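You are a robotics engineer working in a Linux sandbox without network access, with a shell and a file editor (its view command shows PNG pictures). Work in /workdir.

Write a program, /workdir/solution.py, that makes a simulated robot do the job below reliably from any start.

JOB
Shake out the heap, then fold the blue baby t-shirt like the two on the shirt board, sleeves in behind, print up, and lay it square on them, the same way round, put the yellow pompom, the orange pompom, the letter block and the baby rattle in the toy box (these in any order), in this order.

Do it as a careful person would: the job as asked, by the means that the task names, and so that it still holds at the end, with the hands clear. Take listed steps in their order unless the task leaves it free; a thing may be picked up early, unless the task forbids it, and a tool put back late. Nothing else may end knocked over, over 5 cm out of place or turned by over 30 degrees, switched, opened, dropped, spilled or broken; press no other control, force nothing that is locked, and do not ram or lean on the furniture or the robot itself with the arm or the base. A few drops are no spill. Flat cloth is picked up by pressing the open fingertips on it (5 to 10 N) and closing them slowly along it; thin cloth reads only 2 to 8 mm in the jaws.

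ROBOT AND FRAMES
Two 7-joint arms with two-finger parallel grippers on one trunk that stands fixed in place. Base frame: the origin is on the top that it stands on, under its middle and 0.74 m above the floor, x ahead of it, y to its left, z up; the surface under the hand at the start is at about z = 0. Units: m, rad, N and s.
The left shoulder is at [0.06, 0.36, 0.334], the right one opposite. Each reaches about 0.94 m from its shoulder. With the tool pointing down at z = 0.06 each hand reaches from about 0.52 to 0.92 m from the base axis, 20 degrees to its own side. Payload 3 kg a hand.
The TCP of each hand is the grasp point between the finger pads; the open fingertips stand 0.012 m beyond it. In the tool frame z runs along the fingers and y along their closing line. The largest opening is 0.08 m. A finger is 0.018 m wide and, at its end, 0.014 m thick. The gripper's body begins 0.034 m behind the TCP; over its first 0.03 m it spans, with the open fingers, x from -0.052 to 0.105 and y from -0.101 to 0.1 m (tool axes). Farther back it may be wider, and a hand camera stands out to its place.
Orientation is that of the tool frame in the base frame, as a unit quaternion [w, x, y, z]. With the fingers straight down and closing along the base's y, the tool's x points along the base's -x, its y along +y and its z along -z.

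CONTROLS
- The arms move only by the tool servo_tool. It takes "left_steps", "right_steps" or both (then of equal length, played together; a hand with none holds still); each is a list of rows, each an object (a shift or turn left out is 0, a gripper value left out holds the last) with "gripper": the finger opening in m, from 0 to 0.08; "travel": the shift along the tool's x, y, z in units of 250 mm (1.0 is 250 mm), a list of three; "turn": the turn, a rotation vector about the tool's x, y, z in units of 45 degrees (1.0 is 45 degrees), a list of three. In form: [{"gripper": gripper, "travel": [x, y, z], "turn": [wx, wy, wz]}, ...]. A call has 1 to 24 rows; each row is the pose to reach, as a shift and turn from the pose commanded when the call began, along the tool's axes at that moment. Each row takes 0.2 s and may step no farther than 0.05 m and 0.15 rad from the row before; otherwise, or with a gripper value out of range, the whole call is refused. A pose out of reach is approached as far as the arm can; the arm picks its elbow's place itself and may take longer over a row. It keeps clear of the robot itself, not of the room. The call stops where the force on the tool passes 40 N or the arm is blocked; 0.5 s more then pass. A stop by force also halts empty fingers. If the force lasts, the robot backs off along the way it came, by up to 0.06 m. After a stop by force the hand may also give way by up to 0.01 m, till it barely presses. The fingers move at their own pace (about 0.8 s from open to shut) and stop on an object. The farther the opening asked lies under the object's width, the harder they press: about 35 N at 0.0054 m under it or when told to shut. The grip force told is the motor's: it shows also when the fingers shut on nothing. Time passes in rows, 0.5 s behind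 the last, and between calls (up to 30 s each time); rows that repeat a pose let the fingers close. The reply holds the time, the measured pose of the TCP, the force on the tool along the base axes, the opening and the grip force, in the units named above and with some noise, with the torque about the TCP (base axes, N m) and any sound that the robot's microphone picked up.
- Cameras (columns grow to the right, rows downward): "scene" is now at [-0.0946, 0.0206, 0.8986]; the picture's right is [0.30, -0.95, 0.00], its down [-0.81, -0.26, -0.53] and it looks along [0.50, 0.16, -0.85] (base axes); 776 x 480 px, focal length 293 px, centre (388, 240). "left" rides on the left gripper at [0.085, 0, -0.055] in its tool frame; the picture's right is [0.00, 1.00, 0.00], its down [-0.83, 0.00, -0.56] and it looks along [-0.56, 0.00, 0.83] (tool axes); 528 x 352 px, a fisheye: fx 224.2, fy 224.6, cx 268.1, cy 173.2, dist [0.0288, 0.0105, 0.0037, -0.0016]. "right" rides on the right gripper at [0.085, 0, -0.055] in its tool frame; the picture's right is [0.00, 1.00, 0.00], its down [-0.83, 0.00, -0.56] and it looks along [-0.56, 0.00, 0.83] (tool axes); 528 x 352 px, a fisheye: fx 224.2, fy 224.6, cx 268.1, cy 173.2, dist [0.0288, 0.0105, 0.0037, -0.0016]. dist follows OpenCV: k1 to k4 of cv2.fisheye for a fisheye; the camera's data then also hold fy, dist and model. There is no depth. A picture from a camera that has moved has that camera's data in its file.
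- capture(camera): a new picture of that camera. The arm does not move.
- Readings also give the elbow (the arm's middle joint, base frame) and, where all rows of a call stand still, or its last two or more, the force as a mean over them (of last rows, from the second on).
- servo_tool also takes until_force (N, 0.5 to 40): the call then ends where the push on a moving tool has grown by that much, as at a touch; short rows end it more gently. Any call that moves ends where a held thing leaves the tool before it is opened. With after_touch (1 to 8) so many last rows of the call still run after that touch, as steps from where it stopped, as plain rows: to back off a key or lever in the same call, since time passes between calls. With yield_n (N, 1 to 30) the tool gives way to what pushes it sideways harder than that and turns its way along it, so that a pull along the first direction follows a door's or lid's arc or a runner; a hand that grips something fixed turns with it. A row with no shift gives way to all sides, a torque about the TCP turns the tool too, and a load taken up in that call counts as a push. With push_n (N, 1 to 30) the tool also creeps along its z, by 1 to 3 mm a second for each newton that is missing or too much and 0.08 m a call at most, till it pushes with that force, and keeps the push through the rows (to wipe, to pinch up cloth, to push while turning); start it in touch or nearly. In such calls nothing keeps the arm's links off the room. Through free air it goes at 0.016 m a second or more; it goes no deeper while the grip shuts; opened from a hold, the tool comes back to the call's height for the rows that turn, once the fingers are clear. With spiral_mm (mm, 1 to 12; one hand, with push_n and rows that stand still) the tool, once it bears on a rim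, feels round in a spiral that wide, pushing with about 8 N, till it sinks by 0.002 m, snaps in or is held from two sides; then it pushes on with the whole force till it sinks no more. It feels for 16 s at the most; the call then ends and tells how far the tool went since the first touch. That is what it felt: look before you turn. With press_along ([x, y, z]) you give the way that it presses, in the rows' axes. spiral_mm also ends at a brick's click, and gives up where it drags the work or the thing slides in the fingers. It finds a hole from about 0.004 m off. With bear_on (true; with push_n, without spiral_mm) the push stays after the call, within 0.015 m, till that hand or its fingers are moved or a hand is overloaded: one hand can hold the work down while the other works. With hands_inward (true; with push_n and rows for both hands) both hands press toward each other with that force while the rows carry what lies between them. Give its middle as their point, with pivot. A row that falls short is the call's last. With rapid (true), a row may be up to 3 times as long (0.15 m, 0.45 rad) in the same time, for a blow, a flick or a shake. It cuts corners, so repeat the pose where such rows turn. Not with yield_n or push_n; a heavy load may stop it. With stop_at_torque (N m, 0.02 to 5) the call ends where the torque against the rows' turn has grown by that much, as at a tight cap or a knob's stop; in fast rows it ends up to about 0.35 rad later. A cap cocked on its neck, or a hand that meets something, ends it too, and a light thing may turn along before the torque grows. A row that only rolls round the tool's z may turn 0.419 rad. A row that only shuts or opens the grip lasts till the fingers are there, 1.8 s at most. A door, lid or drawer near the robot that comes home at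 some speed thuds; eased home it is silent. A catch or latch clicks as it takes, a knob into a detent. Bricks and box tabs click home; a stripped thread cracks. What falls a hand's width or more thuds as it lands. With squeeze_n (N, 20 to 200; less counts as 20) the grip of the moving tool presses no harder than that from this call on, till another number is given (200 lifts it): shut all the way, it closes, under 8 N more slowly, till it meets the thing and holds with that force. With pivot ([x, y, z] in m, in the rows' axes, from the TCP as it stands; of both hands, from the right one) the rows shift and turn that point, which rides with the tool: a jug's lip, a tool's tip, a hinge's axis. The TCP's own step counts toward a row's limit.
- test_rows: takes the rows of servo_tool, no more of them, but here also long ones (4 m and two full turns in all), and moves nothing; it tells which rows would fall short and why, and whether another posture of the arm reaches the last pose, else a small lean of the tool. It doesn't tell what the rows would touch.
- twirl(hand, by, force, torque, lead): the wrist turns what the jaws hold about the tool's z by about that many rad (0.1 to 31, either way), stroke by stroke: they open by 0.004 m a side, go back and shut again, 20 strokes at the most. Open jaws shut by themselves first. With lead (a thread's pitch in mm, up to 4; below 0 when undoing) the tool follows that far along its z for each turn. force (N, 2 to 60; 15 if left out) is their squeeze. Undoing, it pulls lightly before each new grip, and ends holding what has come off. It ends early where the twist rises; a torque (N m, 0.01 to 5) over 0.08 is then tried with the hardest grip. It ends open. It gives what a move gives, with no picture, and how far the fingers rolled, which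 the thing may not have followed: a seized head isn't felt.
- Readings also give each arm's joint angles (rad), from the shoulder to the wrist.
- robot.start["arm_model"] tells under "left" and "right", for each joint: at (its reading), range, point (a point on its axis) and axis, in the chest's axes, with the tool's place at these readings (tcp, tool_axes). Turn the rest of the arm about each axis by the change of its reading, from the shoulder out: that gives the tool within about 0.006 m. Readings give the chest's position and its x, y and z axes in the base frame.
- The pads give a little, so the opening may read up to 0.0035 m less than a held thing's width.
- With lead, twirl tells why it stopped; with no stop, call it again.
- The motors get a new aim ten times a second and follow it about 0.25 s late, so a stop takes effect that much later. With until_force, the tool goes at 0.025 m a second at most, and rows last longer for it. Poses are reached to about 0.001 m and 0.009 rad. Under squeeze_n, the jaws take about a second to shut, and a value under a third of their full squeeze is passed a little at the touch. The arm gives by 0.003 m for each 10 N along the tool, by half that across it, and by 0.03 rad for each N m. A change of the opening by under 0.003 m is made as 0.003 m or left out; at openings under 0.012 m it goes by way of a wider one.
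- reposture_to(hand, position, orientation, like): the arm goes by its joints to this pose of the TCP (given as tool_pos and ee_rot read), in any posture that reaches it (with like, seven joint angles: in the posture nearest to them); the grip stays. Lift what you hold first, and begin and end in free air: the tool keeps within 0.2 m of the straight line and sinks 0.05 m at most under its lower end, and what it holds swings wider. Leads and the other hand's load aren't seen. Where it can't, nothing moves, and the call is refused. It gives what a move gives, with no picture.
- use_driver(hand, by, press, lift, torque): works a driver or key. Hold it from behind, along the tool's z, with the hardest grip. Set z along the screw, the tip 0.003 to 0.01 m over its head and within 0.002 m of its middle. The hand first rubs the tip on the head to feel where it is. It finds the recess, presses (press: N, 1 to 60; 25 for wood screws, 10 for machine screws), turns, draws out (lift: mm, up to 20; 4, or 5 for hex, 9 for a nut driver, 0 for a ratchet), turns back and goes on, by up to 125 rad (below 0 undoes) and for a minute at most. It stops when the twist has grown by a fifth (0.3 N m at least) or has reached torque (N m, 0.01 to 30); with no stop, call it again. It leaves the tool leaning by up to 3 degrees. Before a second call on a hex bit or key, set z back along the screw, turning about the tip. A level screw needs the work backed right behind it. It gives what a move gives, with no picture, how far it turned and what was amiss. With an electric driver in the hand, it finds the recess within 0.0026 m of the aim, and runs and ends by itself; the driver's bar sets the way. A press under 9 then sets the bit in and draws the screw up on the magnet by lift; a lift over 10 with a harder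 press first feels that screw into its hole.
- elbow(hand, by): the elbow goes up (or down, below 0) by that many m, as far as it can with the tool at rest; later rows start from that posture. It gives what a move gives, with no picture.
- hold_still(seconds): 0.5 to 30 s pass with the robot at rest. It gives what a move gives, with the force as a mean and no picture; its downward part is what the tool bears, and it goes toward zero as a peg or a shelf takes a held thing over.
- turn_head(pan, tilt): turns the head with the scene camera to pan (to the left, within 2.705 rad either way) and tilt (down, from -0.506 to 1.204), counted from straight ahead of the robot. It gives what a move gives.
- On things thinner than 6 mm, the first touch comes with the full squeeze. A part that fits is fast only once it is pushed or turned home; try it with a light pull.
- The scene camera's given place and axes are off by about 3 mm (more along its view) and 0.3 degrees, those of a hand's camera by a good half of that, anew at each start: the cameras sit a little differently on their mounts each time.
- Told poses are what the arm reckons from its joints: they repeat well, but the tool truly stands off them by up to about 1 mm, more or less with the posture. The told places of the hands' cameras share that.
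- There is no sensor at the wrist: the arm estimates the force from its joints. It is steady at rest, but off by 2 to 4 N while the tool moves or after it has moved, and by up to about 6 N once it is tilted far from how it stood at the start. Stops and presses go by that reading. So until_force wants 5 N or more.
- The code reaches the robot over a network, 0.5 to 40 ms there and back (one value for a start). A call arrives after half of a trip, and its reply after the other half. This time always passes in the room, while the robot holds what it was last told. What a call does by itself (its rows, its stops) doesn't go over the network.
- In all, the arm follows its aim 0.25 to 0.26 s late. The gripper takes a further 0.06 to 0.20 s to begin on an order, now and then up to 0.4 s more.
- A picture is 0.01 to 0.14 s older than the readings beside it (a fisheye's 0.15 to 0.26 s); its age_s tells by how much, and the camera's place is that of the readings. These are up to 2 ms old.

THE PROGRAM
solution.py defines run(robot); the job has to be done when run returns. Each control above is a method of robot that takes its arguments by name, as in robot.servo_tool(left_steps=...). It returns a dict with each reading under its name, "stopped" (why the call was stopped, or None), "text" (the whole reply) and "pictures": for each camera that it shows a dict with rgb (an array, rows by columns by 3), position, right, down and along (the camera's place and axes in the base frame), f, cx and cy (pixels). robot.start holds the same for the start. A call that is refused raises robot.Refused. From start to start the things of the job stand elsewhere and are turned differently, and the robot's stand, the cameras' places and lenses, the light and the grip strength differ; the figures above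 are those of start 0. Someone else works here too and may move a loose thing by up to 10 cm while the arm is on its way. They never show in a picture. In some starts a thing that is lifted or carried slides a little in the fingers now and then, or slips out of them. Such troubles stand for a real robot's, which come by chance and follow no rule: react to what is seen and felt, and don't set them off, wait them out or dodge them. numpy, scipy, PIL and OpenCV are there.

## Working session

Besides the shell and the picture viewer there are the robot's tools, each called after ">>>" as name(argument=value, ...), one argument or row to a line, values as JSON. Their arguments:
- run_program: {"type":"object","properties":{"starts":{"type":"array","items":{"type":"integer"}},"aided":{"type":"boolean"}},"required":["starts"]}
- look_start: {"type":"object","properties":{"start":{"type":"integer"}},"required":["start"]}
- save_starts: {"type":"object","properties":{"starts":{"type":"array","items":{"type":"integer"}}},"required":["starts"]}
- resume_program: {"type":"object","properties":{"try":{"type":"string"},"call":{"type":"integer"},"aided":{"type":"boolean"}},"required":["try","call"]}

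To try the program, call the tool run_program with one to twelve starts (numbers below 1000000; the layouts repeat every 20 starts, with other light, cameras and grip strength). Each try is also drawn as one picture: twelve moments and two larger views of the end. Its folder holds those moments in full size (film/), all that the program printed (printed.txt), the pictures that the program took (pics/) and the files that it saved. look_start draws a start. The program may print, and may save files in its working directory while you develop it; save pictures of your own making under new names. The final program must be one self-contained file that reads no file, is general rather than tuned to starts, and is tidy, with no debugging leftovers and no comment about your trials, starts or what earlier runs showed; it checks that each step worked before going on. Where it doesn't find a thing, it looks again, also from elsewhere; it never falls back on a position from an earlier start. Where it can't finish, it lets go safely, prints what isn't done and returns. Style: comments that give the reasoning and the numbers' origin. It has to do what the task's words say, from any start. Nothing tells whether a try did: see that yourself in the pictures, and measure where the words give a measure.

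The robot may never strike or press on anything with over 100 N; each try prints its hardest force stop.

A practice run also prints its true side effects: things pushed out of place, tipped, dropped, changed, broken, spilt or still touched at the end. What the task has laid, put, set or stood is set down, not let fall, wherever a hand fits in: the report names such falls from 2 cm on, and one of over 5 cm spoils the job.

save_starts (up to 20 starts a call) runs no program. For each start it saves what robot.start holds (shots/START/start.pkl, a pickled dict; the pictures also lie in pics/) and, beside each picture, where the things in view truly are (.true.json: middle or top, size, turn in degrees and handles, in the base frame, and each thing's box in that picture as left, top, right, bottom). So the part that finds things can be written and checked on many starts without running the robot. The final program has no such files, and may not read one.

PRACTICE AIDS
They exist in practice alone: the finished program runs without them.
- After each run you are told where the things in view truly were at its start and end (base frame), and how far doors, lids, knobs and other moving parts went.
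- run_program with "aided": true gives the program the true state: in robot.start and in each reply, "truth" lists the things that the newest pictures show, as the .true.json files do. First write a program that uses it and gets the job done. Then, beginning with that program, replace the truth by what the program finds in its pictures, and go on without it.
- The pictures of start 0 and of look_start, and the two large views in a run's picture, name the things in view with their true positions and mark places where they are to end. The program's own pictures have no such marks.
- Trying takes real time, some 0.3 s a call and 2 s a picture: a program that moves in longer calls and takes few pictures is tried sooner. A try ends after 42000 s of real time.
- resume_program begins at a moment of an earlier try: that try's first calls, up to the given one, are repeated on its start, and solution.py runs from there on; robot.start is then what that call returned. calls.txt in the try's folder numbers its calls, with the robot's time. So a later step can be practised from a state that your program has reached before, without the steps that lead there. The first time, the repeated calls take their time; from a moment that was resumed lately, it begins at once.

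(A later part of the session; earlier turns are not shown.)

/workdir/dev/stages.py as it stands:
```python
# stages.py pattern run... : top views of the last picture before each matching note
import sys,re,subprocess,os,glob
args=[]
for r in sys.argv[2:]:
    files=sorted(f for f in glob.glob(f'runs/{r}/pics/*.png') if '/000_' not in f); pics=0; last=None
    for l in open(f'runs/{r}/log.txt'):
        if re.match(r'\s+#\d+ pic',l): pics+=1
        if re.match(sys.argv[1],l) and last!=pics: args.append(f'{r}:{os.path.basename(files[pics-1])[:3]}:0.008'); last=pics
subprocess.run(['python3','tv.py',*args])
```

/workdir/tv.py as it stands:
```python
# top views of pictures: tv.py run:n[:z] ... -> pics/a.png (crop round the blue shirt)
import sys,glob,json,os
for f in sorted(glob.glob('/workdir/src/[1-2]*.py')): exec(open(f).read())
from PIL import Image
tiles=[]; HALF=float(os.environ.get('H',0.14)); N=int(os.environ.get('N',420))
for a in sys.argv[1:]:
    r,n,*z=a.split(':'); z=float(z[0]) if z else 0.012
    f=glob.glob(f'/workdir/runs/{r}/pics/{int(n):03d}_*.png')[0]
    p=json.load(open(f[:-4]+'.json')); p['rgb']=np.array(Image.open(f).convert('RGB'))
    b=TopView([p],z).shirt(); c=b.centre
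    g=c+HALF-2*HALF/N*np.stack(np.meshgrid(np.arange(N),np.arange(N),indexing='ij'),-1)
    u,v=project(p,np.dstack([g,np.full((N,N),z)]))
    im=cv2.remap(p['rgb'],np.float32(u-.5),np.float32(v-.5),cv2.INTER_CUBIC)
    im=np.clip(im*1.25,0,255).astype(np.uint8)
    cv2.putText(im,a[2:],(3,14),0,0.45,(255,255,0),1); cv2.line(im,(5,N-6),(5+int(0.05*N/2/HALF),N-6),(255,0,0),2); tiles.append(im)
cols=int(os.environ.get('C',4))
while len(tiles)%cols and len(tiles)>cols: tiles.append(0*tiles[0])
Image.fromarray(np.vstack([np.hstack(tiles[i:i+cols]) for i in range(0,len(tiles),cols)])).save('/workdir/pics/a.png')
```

```bash
cd /workdir; H=0.2 N=220 C=9 python3 dev/stages.py 'strip|bundle' 038_start8 038_start12 038_start18 038_start3 038_start5 038_start13
```

```text
(no output)
```

View /workdir/pics/a.png

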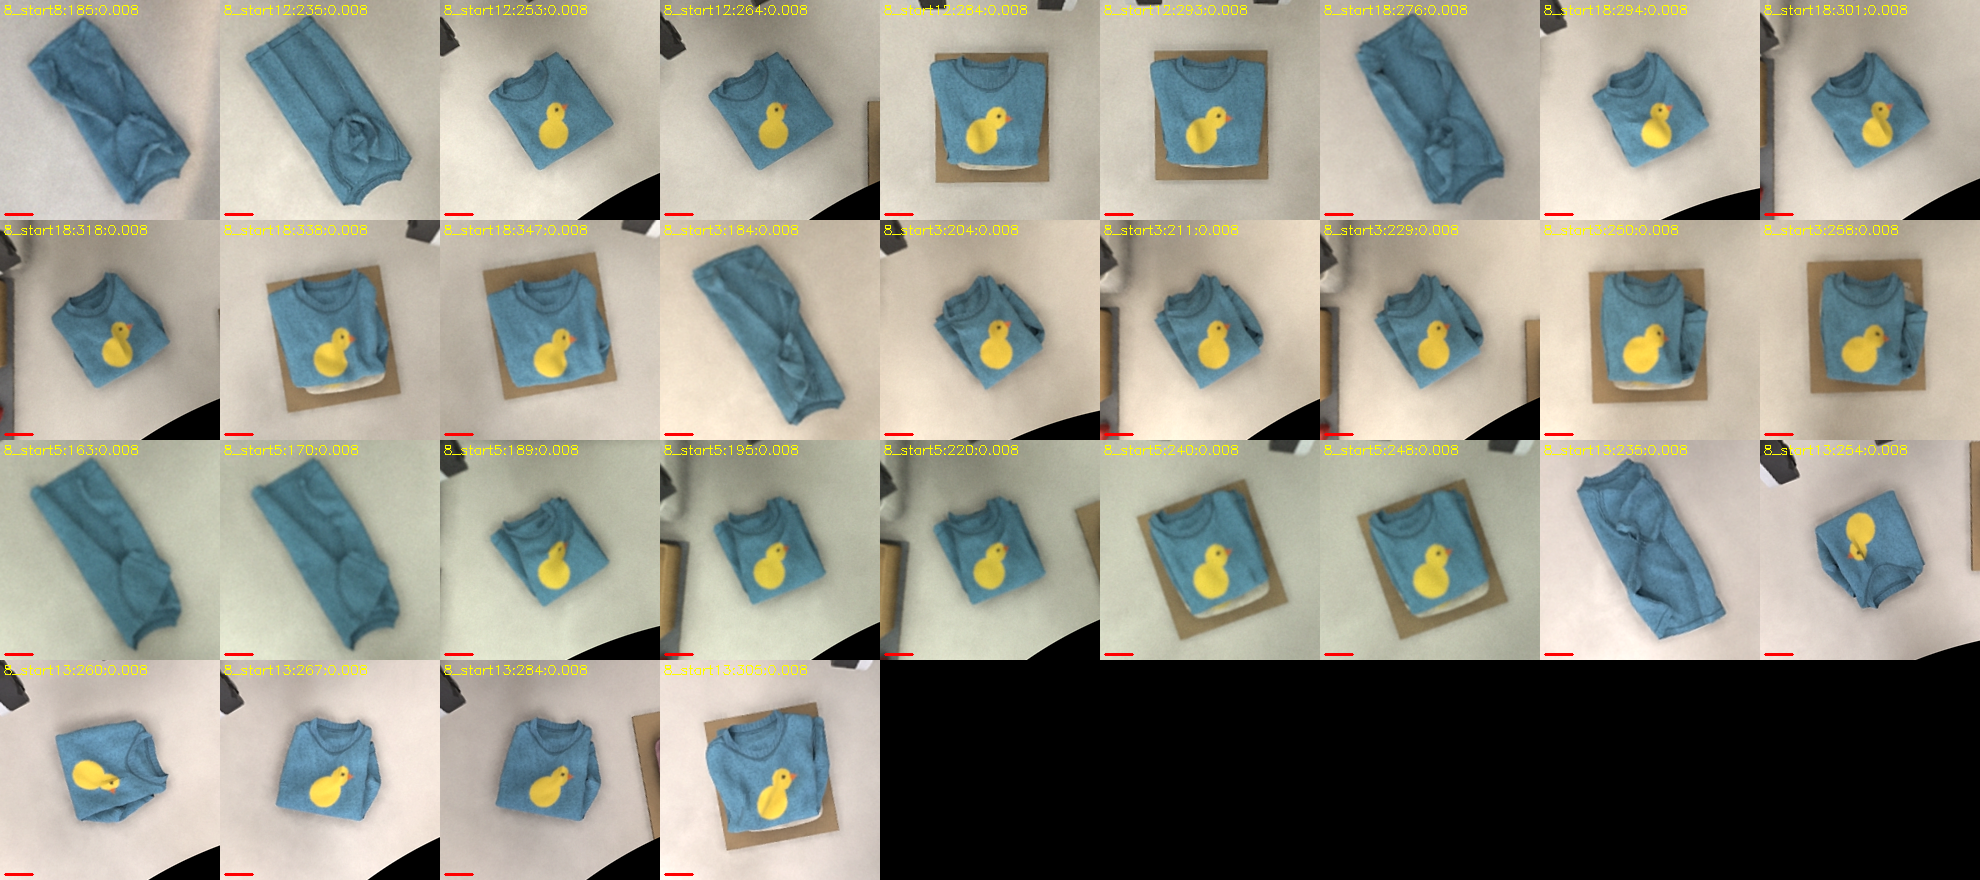

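```bash
cd /workdir; wc -l src/*.py dev/w.py dev/log.py; cat build.sh; cat dev/w.py; cat dev/log.py
```

```text
    93 src/10_head.py
   182 src/20_vision.py
    96 src/30_things.py
   237 src/40_rig.py
    91 src/50_desk.py
   146 src/52_board.py
   265 src/55_model.py
   322 src/60_shirt.py
   176 src/62_fold.py
    99 src/65_stack.py
   204 src/70_toys.py
    51 src/80_main.py
    23 dev/w.py
    28 dev/log.py
  2013 total
#!/bin/sh
cat src/[1-8]*.py dev/log.py dev/$1.py > solution.py && python3 -m pyflakes solution.py 2>/dev/null; python3 -c "import ast;ast.parse(open('solution.py').read())" && wc -l solution.py
import traceback
def pat(rig,at,facing,ground):
    p=Pose(at,ground+0.02,facing,0.08)
    rig.move({'right':[p.raised(ground+0.14),p.raised(ground+0.06)]}); rig.feel_down({'right':p.raised(ground+0.009)})
    rig.play({'right':[rig.pose('right')]*5},push_n=12); rig.move({'right':rig.pose('right').raised(ground+0.1)})
_stack=Stacker.stack
def stack(self,bundle,fussy):
    _stack(self,bundle,fussy)
    p=self.desk.pile; at=p.world((-0.07,0))
    pat(self.rig,at,facing_for('right',at,p.heading+np.pi/2),PILE_TOP); note('PATTED'); self.folder.look_at(Bundle,p)
Stacker.stack=stack
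Toys.put_away=lambda self:None
_run = run
def run(robot):
    global ROUNDS, FOLDINGS, print
    ROUNDS, FOLDINGS = 8, 1
    if LANE%2==0: Strip.HEADINGS=np.radians(np.r_[180:221:10])
    _p = print
    def print(*a, **k):
        _p(*a, **k)
        if not k: note('PRINT', *a)
    try: _run(robot); note('END')
    except Exception as e: note('FAILED', traceback.format_exc()[-900:])


# ---- development only
import time, json, os
_LOG = open('log.txt', 'a'); _T0 = time.time()
try: LANE = int(os.getcwd().split('start')[-1])
except ValueError: LANE = 0
np.set_printoptions(precision=3, suppress=True, linewidth=200)
def note(*a): print(*a, file=_LOG, flush=True)
_call = Rig.call
_N = [0]
def _logged(self, tool, **kw):
    r = _call(self, tool, **kw); _N[0] += 1; l = self.state
    if tool == 'capture':
        note(f"   #{_N[0]} pic {kw['camera']}")
        for t in r.get('truth', []) or []:
            if 'blue' in t['name']: note('      truth', json.dumps({k: t[k] for k in t if k not in ('name', 'box')}).replace(' ', ''))
    elif tool == 'test_rows':
        if 'every row' not in r['text']: note(f'   #{_N[0]} test:', r['text'][:230].replace('\n', ' '))
    else:
        hs = [h for h in HANDS if h + '_steps' in kw] or HANDS
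        note(f"   #{_N[0]} [{time.time()-_T0:.0f}s t={l['t']:.1f}]", tool if tool != 'servo_tool' else len(kw[hs[0] + '_steps']), *[k for k in kw if 'steps' not in k],
             ' '.join(f"{h[0]}:{np.round(l[h+'_tool_pos'],3).tolist()} Fz{l[h+'_force'][2]:.0f} w{l[h+'_gripper_width']*1000:.1f} e{l[h+'_elbow'][2]:.2f}".replace(', ', ',') for h in hs), (l['stopped'] or '')[:110], 'SHORT' if 'out of reach' in r.get('text','') else '')
        if 'out of reach' in r.get('text', '') or 'blocked' in (l['stopped'] or ''):
            note('      WHY', r['text'][:r['text'].find('t: ')][:330].replace('\n', ' '), '|', *[np.round(l[h + '_joint angles'], 2).tolist() for h in hs], *[np.round(l[h + '_elbow'], 2).tolist() for h in hs])
    return r
Rig.call = _logged
def report(s): note('SETBACK', str(s)[:300])
```

```bash
cd /workdir; cat src/10_head.py src/20_vision.py
```

```text
"""Shake out a baby t-shirt, fold it like those on the shirt board, lay it on them, and box the toys.

All seeing is done in top views: a picture is projected onto a level plane, things are cut out by
colour, and their known outlines are matched to the cut-outs. Lengths are in m, angles in rad.
"""
import contextlib
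import functools
import itertools
import re

import cv2
import numpy as np
from scipy.spatial import cKDTree
from scipy.spatial.transform import Rotation

HANDS = ('left', 'right')
SHOULDER = {'left': np.array([0.06, 0.36]), 'right': np.array([0.06, -0.36])}


class Setback(Exception):
    """A step did not work; the caller looks again and tries anew."""


class GiveUp(Exception):
    """A part of the job cannot be done."""


def report(setback):
    print(f'Trying again: {setback}.')


# ---------------------------------------------------------------- plane geometry

def unit(angle):
    return np.stack([np.cos(angle), np.sin(angle)], -1)


def bearing(v):
    return np.arctan2(v[..., 1], v[..., 0])


def wrap(angle, period=2 * np.pi):
    return (angle + period / 2) % period - period / 2


def length(v):
    return np.linalg.norm(v, axis=-1)


def turned(points, angle):
    points = np.asarray(points, float)
    c, s = np.cos(angle), np.sin(angle)
    return np.stack([c * points[..., 0] - s * points[..., 1], s * points[..., 0] + c * points[..., 1]], -1)


def rectangle(along, across):
    return np.array([(-1, -1), (1, -1), (1, 1), (-1, 1)]) * (along / 2, across / 2)


def lattice(xs, ys):
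    return np.stack(np.meshgrid(xs, ys), -1).reshape(-1, 2)


def edge_points(polygon, step=0.005):
    """Evenly spaced points round a polygon, with their outward normals."""
    polygon = np.asarray(polygon, float)
    if cv2.contourArea(polygon.astype(np.float32), oriented=True) < 0:
        polygon = polygon[::-1]
    ring = np.vstack([polygon, polygon[:1]])
    run = np.r_[0, np.cumsum(length(np.diff(ring, axis=0)))]
    at = np.arange(0, run[-1], step)
    points = np.stack([np.interp(at, run, ring[:, k]) for k in (0, 1)], 1)
    way = np.roll(points, -2, 0) - np.roll(points, 2, 0)
    return points, turned(way, -np.pi / 2) / np.maximum(length(way), 1e-9)[:, None]


def beyond(polygon, points):
    """How far each point lies outside a polygon (below 0: inside)."""
    ring = np.asarray(polygon, np.float32)
    return -np.array([cv2.pointPolygonTest(ring, (float(x), float(y)), True) for x, y in points])


class Place:
    """Where a flat thing lies: the origin of its own frame and the bearing of its first axis."""

    def __init__(self, at, heading):
        self.at, self.heading = np.array(at, float), heading

    def world(self, own):
        return self.at + turned(own, self.heading)

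    def own(self, world):
        return turned(np.asarray(world) - self.at, -self.heading)


# ---------------------------------------------------------------- top views

# The grid covers the desk in front of the robot; 2 mm is about what the cameras resolve there.
CELL, CORNER = 0.002, np.array([0.80, 0.50])
GRID = CORNER - CELL * np.stack(np.meshgrid(np.arange(370), np.arange(690), indexing='ij'), -1)


def project(picture, points):
    d = points - np.asarray(picture['position'])
    x, y, z = (d @ np.asarray(picture[axis]) for axis in ('right', 'down', 'along'))
    if picture.get('model') == 'fisheye':
        r = np.maximum(np.hypot(x, y), 1e-9)
        angle = np.arctan2(r, z)
        scale = angle * np.polyval([*picture['dist'][::-1], 1], angle ** 2) / r
    else:
        scale = 1 / np.maximum(z, 1e-6)
    return picture['cx'] + picture['f'] * x * scale, picture['cy'] + picture.get('fy', picture['f']) * y * scale


def balanced(rgb):
    """The picture without its colour cast: desk, wall and robot, which fill most of it, are grey."""
    rgb = rgb.astype(np.float32)
    sample = rgb[::4, ::4].reshape(-1, 3)
    low, high = sample.min(1), sample.max(1)
    grey = sample[(low > 40) & (high < 250) & (low > 0.62 * high) & (sample[:, 2] < 1.25 * sample[:, 0])]
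    return rgb / np.median(grey / grey.mean(1, keepdims=True), axis=0) if len(grey) > 200 else rgb


def square(cells):
    return np.ones((cells, cells), np.uint8)


class TopView:
    """Pictures projected onto the level plane at height z; each cell comes from the nearest camera."""

    def __init__(self, pictures, z):
        self.rgb = np.zeros((*GRID.shape[:2], 3), np.float32)
        nearest = np.full(GRID.shape[:2], np.inf)
        for picture in pictures:
            rows, columns = picture['rgb'].shape[:2]
            u, v = project(picture, np.dstack([GRID, np.full(GRID.shape[:2], z)]))
            seen = (u > 1) & (u < columns - 1) & (v > 1) & (v < rows - 1)
            if picture.get('model') == 'fisheye':
                # The hand's own fingers begin at 0.64 of the picture's height, the dark rim at 1.15 f.
                seen &= (v < 0.62 * rows) & (np.hypot(u - picture['cx'], v - picture['cy']) < 1.1 * picture['f'])
            away = np.where(seen, length(GRID - np.asarray(picture['position'])[:2]), np.inf)
            rgb = cv2.remap(balanced(picture['rgb']), np.float32(u - 0.5), np.float32(v - 0.5), cv2.INTER_LINEAR)
            self.rgb[away < nearest] = rgb[away < nearest]
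            nearest = np.minimum(nearest, away)
        self.seen, self.z, self.eye = np.isfinite(nearest), z, np.asarray(pictures[0]['position'])
        r, g, b = np.moveaxis(cv2.GaussianBlur(self.rgb, (0, 0), 0.8) + 4, -1, 0)
        # Colour ratios that do not change with brightness; all are 0 on grey.
        self.warm, self.red, self.yellow = (r - b) / (r + b), (r - g) / (r + g), (g - b) / (g + b)

    def sees(self, points):
        cells = np.clip(np.round((CORNER - points) / CELL).astype(int), 0, np.array(self.seen.shape) - 1)
        return cv2.erode(self.seen.astype(np.uint8), square(5))[cells[..., 0], cells[..., 1]] > 0

    def blobs(self, mask, gap=0.01, least=0.0002):
        """Filled patches of a mask, largest first; gaps are bridged, specks under `least` m2 dropped."""
        mask = cv2.morphologyEx((mask & self.seen).astype(np.uint8), cv2.MORPH_OPEN, square(3))
        mask = cv2.morphologyEx(mask, cv2.MORPH_CLOSE, square(int(gap / CELL) | 1))
        rings, _ = cv2.findContours(mask, cv2.RETR_EXTERNAL, cv2.CHAIN_APPROX_NONE)
        rings = [ring for ring in rings if cv2.contourArea(ring) * CELL ** 2 > least]
        return [Blob(self, ring) for ring in sorted(rings, key=cv2.contourArea, reverse=True)]

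    def shirt(self):
        # The blue cloth reads about -0.28 warm and -0.19 red; the limits lie half way to grey.
        blobs = self.blobs((self.warm < -0.15) & (self.red < -0.09), least=0.002)
        return blobs[0] if blobs else None

    def duck(self):
        """Cells in the colour of the shirts' print, which reads about 0.5 yellow and 0.07 red."""
        return self.seen & (self.yellow > 0.27) & (self.red < 0.13)

    def square_edges(self, at, inner, outer):
        """The bearing, within 45 degrees of x, of the edges of a square that show in a ring round a point."""
        along, across = np.gradient(cv2.GaussianBlur(self.rgb[..., 0], (0, 0), 0.6))
        slope = (along + 1j * across)[(length(GRID - at) > inner) & (length(GRID - at) < outer)]
        return float(np.angle(np.sum(slope ** 4 / (np.abs(slope) ** 2 + 1))) / 4)

    def cardboard(self):
        """Cells in the colour of the box and the shirt board: about 0.27 warm and 0.11 red."""
        return (self.warm > 0.16) & (self.red > 0.05) & (self.yellow > 0.08) & (self.warm < 0.45)


class Blob:
    """A patch in a top view: its cells and the part of its rim that is a true edge, not the view's."""

    def __init__(self, view, ring):
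        self.view, self.ring = view, ring
        self.mask = cv2.drawContours(np.zeros(GRID.shape[:2], np.uint8), [ring], -1, 1, -1) > 0
        self.points = GRID[self.mask]
        self.centre, self.area = self.points.mean(0), len(self.points) * CELL ** 2
        self.polygon = CORNER - CELL * ring[:, 0, ::-1]
        rim, normals = edge_points(self.polygon)
        row, column = np.round((CORNER - rim) / CELL).astype(int).T
        true_edge = cv2.erode(view.seen.astype(np.uint8), square(7), borderValue=0)[row, column] > 0
        self.whole = bool(true_edge.all())
        # The ring runs through the outermost cells' middles, half a cell inside the edge.
        self.rim, self.normals = (rim + normals * CELL / 2)[true_edge], normals[true_edge]

    def hull(self, *others):
        return Blob(self.view, cv2.convexHull(np.vstack([blob.ring for blob in (self, *others)])))

    def block(self):
        """The least rectangle round it, as place, sides and a height that cloth stays under."""
        middle, sides, degrees = cv2.minAreaRect(self.polygon.astype(np.float32))
        return Place(middle, np.radians(degrees)), np.array(sides), 0.05

    def cuboid(self, sides, bottom, top):
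        """The place of the cuboid whose silhouette is most like this patch, and the mean miss of the rim."""
        eye, fits = self.view.eye, []
        spread = (eye[2] - self.view.z) / (eye[2] - np.array([bottom, top]))
        for heading in np.radians(np.arange(-90, 90, 2)):
            place = Place(self.centre, heading)
            for _ in range(2):
                corners = eye[:2] + (place.world(rectangle(*sides)) - eye[:2]) * spread[:, None, None]
                silhouette = cv2.convexHull(corners.reshape(-1, 2).astype(np.float32))[:, 0]
                moments = cv2.moments(silhouette)
                shift = self.centre - np.array([moments['m10'], moments['m01']]) / moments['m00']
                place.at += shift
            fits.append((np.abs(beyond(silhouette + shift, self.rim)).mean(), place))
        miss, place = min(fits, key=lambda fit: fit[0])
        return place, miss


class Outline:
    """The known outline of a flat thing, to be matched to a rim that may show only a part of it."""

    NEAR = 0.006    # a rim point this near counts as on the outline: two pixels of the scene camera

    def __init__(self, polygon, part=slice(None)):
        self.polygon = np.asarray(polygon, float)
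        self.points, self.normals = (values[part] for values in edge_points(polygon))
        self.tree = cKDTree(self.oriented(self.points, self.normals))

    @staticmethod
    def oriented(points, normals):
        """Points for a neighbour search in which an edge facing another way counts as farther."""
        return np.hstack([points, 0.008 * normals])

    def settle(self, place, blob, within=0.02):
        """Slide the outline from `place` onto the blob's rim, heeding ever nearer points only."""
        for reach in np.maximum(within * 0.75 ** np.arange(8), 0.007):
            rim = place.own(blob.rim)
            away, k = self.tree.query(self.oriented(rim, turned(blob.normals, -place.heading)))
            near = away < reach
            if near.sum() < 10:
                break
            rim, normal = rim[near], self.normals[k[near]]
            rates = np.column_stack([normal, rim[:, 0] * normal[:, 1] - rim[:, 1] * normal[:, 0]])
            misses = ((rim - self.points[k[near]]) * normal).sum(1)
            # The small damping holds still what a lone straight edge leaves free.
            step = np.linalg.solve(rates.T @ rates + np.diag([0.5, 0.5, 0.002]), rates.T @ misses)
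            place = Place(place.world(step[:2]), place.heading + step[2])
        return place

    def shown(self, place, blob):
        """For each point of the outline, whether the blob's rim runs there."""
        rim = cKDTree(self.oriented(place.own(blob.rim), turned(blob.normals, -place.heading)))
        return rim.query(self.oriented(self.points, self.normals))[0] < 1.3 * self.NEAR

    def score(self, place, blob):
        """Rim on the outline speaks for a place, rim well outside it against."""
        return self.shown(place, blob).sum() - 0.7 * (beyond(self.polygon, place.own(blob.rim)) > 2 * self.NEAR).sum()

    def find(self, blob):
        """Likely places, best first: rim points vote for the shifts that put a like-facing edge on them."""
        bin_size, peaks = 0.008, []
        for heading in np.radians(np.arange(0, 360, 4)):
            i, j = np.nonzero(blob.normals @ turned(self.normals, heading).T > 0.95)
            bins = np.round((blob.rim[i] - turned(self.points[j], heading) - blob.centre) / bin_size).astype(int) + 100
            votes = np.bincount(bins[:, 0] * 200 + bins[:, 1], minlength=40000).reshape(200, 200)
            votes = cv2.GaussianBlur(votes.astype(np.float32), (3, 3), 0.7)
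            best = np.array(np.unravel_index(votes.argmax(), votes.shape))
            peaks.append((votes.max(), Place(blob.centre + (best - 100) * bin_size, heading)))
        tops = [p for k, p in enumerate(peaks) if p[0] >= max(peaks[k - 1][0], peaks[(k + 1) % len(peaks)][0])]
        places = [self.settle(place, blob) for _, place in sorted(tops, key=lambda p: -p[0])[:10]]
        return sorted(places, key=lambda place: -self.score(place, blob))
```

```bash
cd /workdir; cat src/30_things.py src/40_rig.py
```

```text
# ---------------------------------------------------------------- the things on the desk

# The shirt board's first axis points to the collars.
BOARD_SIZE, BOARD_TOP = np.array([0.24, 0.21]), 0.006
BOARD = Outline(rectangle(*BOARD_SIZE))
PILE_SIZE, PILE_TOP = np.array([0.178, 0.163]), 0.046
BOX_SIZE, BOX_RIM, BOX_FLOOR = np.array([0.15, 0.18]), 0.056, 0.010
TOY_BOARD_TOP, TUB_RIM = 0.006, 0.07


def find_pile(pictures):
    """The place of the folded shirts, heading toward their collars, or None."""
    view, top = TopView(pictures, 0.005), TopView(pictures, PILE_TOP)
    # The grey shirts hardly differ from the desk, but they lie square and in the middle of their board.
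    for duck in top.blobs(top.duck(), least=0.0008):
        # They may hide stretches of the board's margin, so all its pieces round the print are taken.
        pieces = view.blobs(view.cardboard() & (length(GRID - duck.centre) < 0.21), least=0.0001)
        board = pieces[0].hull(*pieces) if pieces and duck.centre[1] < 0 else None
        if board and 0.55 < board.area / BOARD_SIZE.prod() < 1.3:
            place = BOARD.find(board)[0]
            if BOARD.shown(place, board).mean() > 0.5 and length(duck.centre - place.at) < 0.07:
                # The print lies toward the fold, away from the collar.
                return Place(place.at, wrap(place.heading + np.pi * (place.own(duck.centre)[0] > 0)))
    return None


def find_box(pictures):
    """The place of the toy box, heading away from the robot across its long sides, or None."""
    view = TopView(pictures, BOX_RIM)
    for blob in view.blobs(view.cardboard(), gap=0.006, least=0.02):
        body = cv2.morphologyEx(blob.mask.astype(np.uint8), cv2.MORPH_OPEN, square(11)) > 0
        for box in view.blobs(body, least=0.02)[:1]:
            if box.whole and view.cardboard()[box.mask].mean() > 0.55:
                place, miss = box.hull().cuboid(BOX_SIZE, TOY_BOARD_TOP, BOX_RIM)
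                if miss < 0.005:
                    return place
    return None


class Toy:
    """A kind of toy: the width that the jaws meet, half its height and its outline from above."""

    def __init__(self, name, width, half_height, sides):
        self.name, self.width, self.half_height, self.sides = name, width, half_height, np.array(sides)


RATTLE = Toy('baby rattle', 0.013, 0.015, (0.094, 0.030))
BLOCK = Toy('letter block', 0.036, 0.018, (0.036, 0.036))
YELLOW = Toy('yellow pompom', 0.043, 0.022, (0.045, 0.045))
ORANGE = Toy('orange pompom', 0.043, 0.022, (0.045, 0.045))


def find_toys(pictures, box):
    """The places of the toys that show, on their board, near it or in the box."""
    view = TopView(pictures, 0.025)
    own = box.own(GRID)
    about = (np.abs(own - (-0.09, 0)) < (0.32, 0.24)).all(-1)
    found = {}
    pompom = (view.yellow > 0.35) & about
    for toy, mask in ((YELLOW, pompom & (view.red > 0.11) & (view.red < 0.25)), (ORANGE, pompom & (view.red >= 0.25))):
        for blob in view.blobs(mask, least=0.0007)[:1]:
            if blob.whole and blob.area < 0.003:
                found[toy] = Place(blob.centre, 0)
    ends = view.blobs((view.red > 0.24) & (view.yellow < 0.22) & about, gap=0.006, least=0.00025)[:2]
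    if len(ends) == 2 and all(end.whole for end in ends) and 0.055 < length(ends[0].centre - ends[1].centre) < 0.09:
        found[RATTLE] = Place((ends[0].centre + ends[1].centre) / 2, bearing(ends[0].centre - ends[1].centre))
    # The green letters and frames make the block yellower for its red than cardboard and the rattle's handle.
    wood = (view.yellow > 0.07) & (view.yellow < 0.33) & (view.warm > 0) & about
    for toy, place in found.items():
        wood &= (np.abs(place.own(GRID)) > toy.sides / 2 + 0.002).any(-1)
    lettered = cv2.morphologyEx((wood & (view.yellow - view.red > 0.085)).astype(np.uint8), cv2.MORPH_OPEN, square(2))
    for blob in view.blobs(wood & (cv2.dilate(lettered, square(3)) > 0), least=0.0009):
        # Grain on the box's walls passes the same test in specks only.
        if blob.whole and blob.area < 0.005 and lettered[blob.mask].mean() > 0.5:
            top = TOY_BOARD_TOP + 2 * BLOCK.half_height
            place, miss = blob.hull().cuboid(BLOCK.sides, TOY_BOARD_TOP, top)
            if miss < 0.005:
                # The frame on its top face tells the heading better than the silhouette does.
                found[BLOCK] = Place(place.at, TopView(pictures, top).square_edges(place.at, 0.012, 0.023))
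                break
    return found


def find_tub_side(pictures, box):
    """The y of the right side of the sewing tub, which stands behind the box and is grey like the desk.

    Its rim shows as a thin bright line along x. If it doesn't, the side is put at the end of the search.
    """
    view = TopView(pictures, TUB_RIM)
    rows, ys = np.abs(GRID[:, 0, 0] - box.at[0] - 0.19) < 0.04, GRID[0, :, 1]
    brightness = np.log(view.rgb[rows].mean((0, 2)) + 1)
    ridge = brightness - (np.roll(brightness, 3) + np.roll(brightness, -3)) / 2
    ridge[np.abs(ys - box.at[1] + 0.115) > 0.075] = 0
    return ys[ridge.argmax()] - 0.004 if ridge.max() > 0.03 else box.at[1] - 0.19


# ---------------------------------------------------------------- moving

STRAIGHT_DOWN = np.diag([-1.0, 1.0, -1.0])
FINGERTIP = 0.012       # the fingertips stand this far beyond the TCP
WRIST = 0.22            # and the wrist this far behind it
WRIST_RANGE = 2.3       # the last joint turns 2.9 either way, but near its ends the elbow swings out


class Pose:
    """A hand pointing down: TCP, the bearing toward which its camera looks, and the lean of its top.

    The jaws close across that bearing. `grip` None keeps the opening.
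    """

    def __init__(self, at, z, facing, grip=None, lean=(0, 0)):
        self.at, self.z, self.facing = np.array(at, float), float(z), float(facing)
        self.grip, self.lean = grip, np.array(lean, float)

    def but(self, **changes):
        return Pose(**{**vars(self), **changes})

    def raised(self, z):
        """The pose backed off along the fingers to height z."""
        return self.but(at=self.at + self.lean * (z - self.z), z=z)

    def axes(self):
        tip = Rotation.from_rotvec([-self.lean[1], self.lean[0], 0]) * Rotation.from_rotvec([0, 0, self.facing])
        return tip.as_matrix() @ STRAIGHT_DOWN


# At rest the hands are out of the scene camera's view of the middle of the desk, with the elbows up.
PARKED = {'left': Pose((0.38, 0.36), 0.3, -0.8, 0.04), 'right': Pose((0.42, -0.52), 0.3, 0.4, 0.04)}
RESTING = {'left': [0, -0.7, 0, 2.8, 0, 1.0, -0.8], 'right': [-0.4, -0.45, 0, 2.6, 0, 1.0, -0.8]}
RESTING_ELBOW = {'left': np.array([-0.08, 0.36, 0.63]), 'right': np.array([0, -0.335, 0.655])}


def wrist_middle(hand, at):
    """The facing at which the last joint stands in the middle of its useful range."""
    return bearing(at - SHOULDER[hand]) + (-0.4 if hand == 'left' else 0.4)


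def wrist_turn(hand, pose):
    return wrap(pose.facing - wrist_middle(hand, pose.at))


def facing_for(hand, at, closing, like=None):
    """Of the two facings that close the jaws along a bearing, the one nearer to `like` or to mid-range."""
    middle = wrist_middle(hand, at)
    like = middle if like is None else like
    options = [f for f in (closing - np.pi / 2, closing + np.pi / 2) if abs(wrap(f - middle)) < WRIST_RANGE]
    return min(options, key=lambda f: abs(wrap(f - like)))


def lack(gap, wanted):
    """The cost of a gap that is too small; costs are squared lengths."""
    return np.maximum(wanted - gap, 0) ** 2


def strain(hand, wrist, z):
    """The cost of having a wrist over a point and its TCP at height z.

    Upper arm and forearm span 0.69, the wrist stands 0.1 beyond them, and at z = 0.127 it is level with
    the shoulder. The gaps that it wants from both shoulders and the trunk, and their weights, are fitted
    to test_rows: at a cost of 0.03 ** 2 half of all poses fail.
    """
    reach, farthest = length(wrist - SHOULDER[hand]), 0.1 + np.sqrt(0.69 ** 2 - (z - 0.127) ** 2)
    return (6 * lack(farthest, reach) + 0.17 * lack(reach, 0.31) + 3 * lack(reach, 0.27)
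            + 0.17 * lack(length(wrist + SHOULDER[hand] * (-1, 1)), 0.26) + 0.08 * lack(length(wrist), 0.23))


def jostling(left, right):
    """The cost, fitted likewise, of each wrist's nearness to the other wrist and to the other arm."""
    cost = 0.05 * lack(length(left - right), 0.26)
    for shoulder, wrist, other in ((SHOULDER['left'], left, right), (SHOULDER['right'], right, left)):
        arm, other = wrist - shoulder, other - shoulder
        nearest = arm * np.clip((arm * other).sum(-1) / length(arm) ** 2, 0, 1)[..., None]
        cost = cost + 0.03 * lack(length(other - nearest), 0.16)
    return cost


def between(hand, a, b, t):
    """A point on the way from a to b; it goes round the hand's shoulder instead of passing close to it."""
    a, b = a - SHOULDER[hand], b - SHOULDER[hand]
    point = a + t * (b - a)
    return SHOULDER[hand] + point * max(1, min(length(a), length(b), 0.36) / length(point))


def overhead(hand, at, z):
    """The pose in which a hand's camera looks nearly straight down on a point, from 0.08 over z."""
    out = unit(bearing(at - SHOULDER[hand]))
    return Pose(at + 0.05 * out, z, bearing(out), 0.04, 0.35 * out)


def each(poses, change):
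    return {hand: change(pose) for hand, pose in poses.items()}


def thinned(poses, count):
    """At most so many of the poses, evenly picked and with the last one."""
    return [poses[round(k)] for k in np.linspace(len(poses) - 1, 0, min(count, len(poses)))[::-1]]


class Rig:
    """The robot, commanded by lists of poses for one hand or both."""

    def __init__(self, robot):
        self.robot, self.state = robot, robot.start

    def call(self, tool, **arguments):
        try:
            reply = getattr(self.robot, tool)(**arguments)
        except self.robot.Refused as refusal:
            raise Setback(f'{tool} was refused: {refusal}') from refusal
        if 'left_tool_pos' in reply:
            self.state = reply
        return reply

    def picture(self, camera):
        return self.call('capture', camera=camera)['pictures'][camera]

    def opening(self, hand):
        return self.state[hand + '_gripper_width']

    def measured(self, hand):
        w, x, y, z = self.state[hand + '_ee_rot']
        return np.array(self.state[hand + '_tool_pos'], float), Rotation.from_quat([x, y, z, w]).as_matrix()

    def pose(self, hand):
        tcp, axes = self.measured(hand)
        top = -axes[:2, 2]
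        lean = top * np.arcsin(min(length(top), 1)) / max(length(top), 1e-9)
        level = Rotation.from_rotvec([lean[1], -lean[0], 0]).as_matrix() @ axes
        return Pose(tcp[:2], tcp[2], bearing(-level[:2, 0]), lean=lean)

    def miss(self, hand, pose):
        """How far a hand is from a pose; a turn counts by how far it moves the ends of the gripper's body."""
        tcp, axes = self.measured(hand)
        return max(length(tcp - np.r_[pose.at, pose.z]), 0.1 * Rotation.from_matrix(axes.T @ pose.axes()).magnitude())

    def paths(self, goals, step, turn):
        """Poses from where the hands are through their goals, in step with each other.

        A wrist turns through the middle of its range, never across the gap between its ends.
        """
        goals = {hand: [poses] if isinstance(poses, Pose) else poses for hand, poses in goals.items()}
        last, paths = {hand: self.pose(hand) for hand in goals}, {hand: [] for hand in goals}
        for stage in zip(*goals.values()):
            legs, count = [], 1
            for hand, b in zip(goals, stage):
                a = last[hand]
                swing = wrap(wrist_middle(hand, b.at) - wrist_middle(hand, a.at)) + wrist_turn(hand, b) - wrist_turn(hand, a)
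                pace = 8 * length(np.diff([between(hand, a.at, b.at, t / 8) for t in range(9)], axis=0)).max()
                count = max(count, np.hypot(pace, b.z - a.z) / step,
                            np.hypot(swing, length(b.lean - a.lean)) / turn)
                legs.append((hand, a, b, swing))
                last[hand] = b
            for hand, a, b, swing in legs:
                paths[hand] += [Pose(between(hand, a.at, b.at, t), a.z + t * (b.z - a.z), a.facing + t * swing, b.grip,
                                     a.lean + t * (b.lean - a.lean))
                                for t in np.linspace(0, 1, int(np.ceil(count)) + 1)[1:]]
        return paths

    def rows(self, hand, poses):
        """Poses as the servo's rows: along the tool's axes, in units of 0.25 m and 45 degrees."""
        tcp, axes = self.measured(hand)
        return [{'travel': (axes.T @ (np.r_[pose.at, pose.z] - tcp) / 0.25).tolist(),
                 'turn': (Rotation.from_matrix(axes.T @ pose.axes()).as_rotvec() / (np.pi / 4)).tolist(),
                 **({} if pose.grip is None else {'gripper': float(pose.grip)})} for pose in poses]

    def reaches(self, goals):
        """Whether the arms can come to rest in these poses, one after the other.

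        Near each other they need more than one row to make way, so each pose is asked twice and the second
        answer counts. Four rows lead up to the first pose, so that the wrists turn the right way round.
        """
        lead, rows = self.paths(each(goals, lambda poses: poses[0]), step=0.05, turn=0.2), {}
        for hand, poses in goals.items():
            poses = poses[:2] + thinned(poses[2:], 8)
            rows[hand + '_steps'] = self.rows(hand, thinned(lead[hand], 4) + [pose for pose in poses for _ in range(2)])
        last = len(rows[hand + '_steps'])
        short = ','.join(re.findall(r'fall short: row ([\d, ]+)', self.call('test_rows', **rows)['text']))
        return not set(map(int, re.findall(r'\d+', short))) & set(range(last, last - 2 * len(poses), -2))

    def play(self, paths, **options):
        """Send rows, 24 to a call; gives the reason if the robot stopped."""
        for first in range(0, len(next(iter(paths.values()))), 24):
            rows = {hand + '_steps': self.rows(hand, path[first:first + 24]) for hand, path in paths.items()}
            stopped = self.call('servo_tool', **rows, **options)['stopped']
            if stopped:
                return stopped
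        return None

    def move(self, goals, step=0.04, rest=0):
        """Go through the goals. The steps stay a little under the servo's limits of 0.05 m and 0.15 rad.

        An arm that has to make way for the other falls behind and ends the call; the rest then goes slower.
        """
        paths, delays = self.paths(goals, step, 0.125), 0
        while count := len(next(iter(paths.values()))):
            part = each(paths, lambda path: (path + path[-1:] * rest)[:24])
            stopped = self.play(part)
            misses = np.max([[self.miss(hand, pose) for pose in path] for hand, path in part.items()], 0)
            if not stopped and misses[-1] < (0.006 if delays < 2 else 0.02):
                paths = each(paths, lambda path: path[24:])
            elif delays == 4 or 'force' in (stopped or ''):
                raise Setback(f'the hands did not get where they were sent: {stopped}')
            else:
                delays += 1
                paths = self.paths(each(paths, lambda path: path[min(misses.argmin() + 1, count - 1):]), 0.018, 0.07)

    def aim_for(self, goals, **options):
        """Go as far toward the goals as the arms can, where it doesn't matter exactly how far that is."""
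        with contextlib.suppress(Setback):
            self.move(goals, **options)

    def park(self, hands=HANDS):
        """Bring empty hands to their rest, by the joints where an arm has wound itself up."""
        goals = {hand: [self.pose(hand).raised(max(self.pose(hand).z, 0.12)), PARKED[hand]] for hand in hands}
        if self.reaches(goals):
            self.play(self.paths(goals, 0.04, 0.14))
        for hand in [*hands, *hands]:
            rest = PARKED[hand]
            if length(self.pose(hand).at - rest.at) > 0.02 or length(self.state[hand + '_elbow'] - RESTING_ELBOW[hand]) > 0.13:
                x, y, z, w = Rotation.from_matrix(rest.axes()).as_quat()
                if self.pose(hand).z < 0.2:
                    self.aim_for({hand: self.pose(hand).raised(0.2).but(grip=rest.grip)})
                with contextlib.suppress(Setback):
                    self.call('reposture_to', hand=hand, position=[*rest.at, rest.z], orientation=[w, x, y, z], like=RESTING[hand])

    def feel_down(self, goals):
        """Lower the hands to their goals or to the first touch; 6 N is just over the reading's error."""
        return bool(self.play(self.paths(goals, 0.01, 0.1), until_force=6))

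    def grip(self, openings, **options):
        self.call('servo_tool', **{hand + '_steps': [{'gripper': float(v)}] for hand, v in openings.items()}, **options)
```

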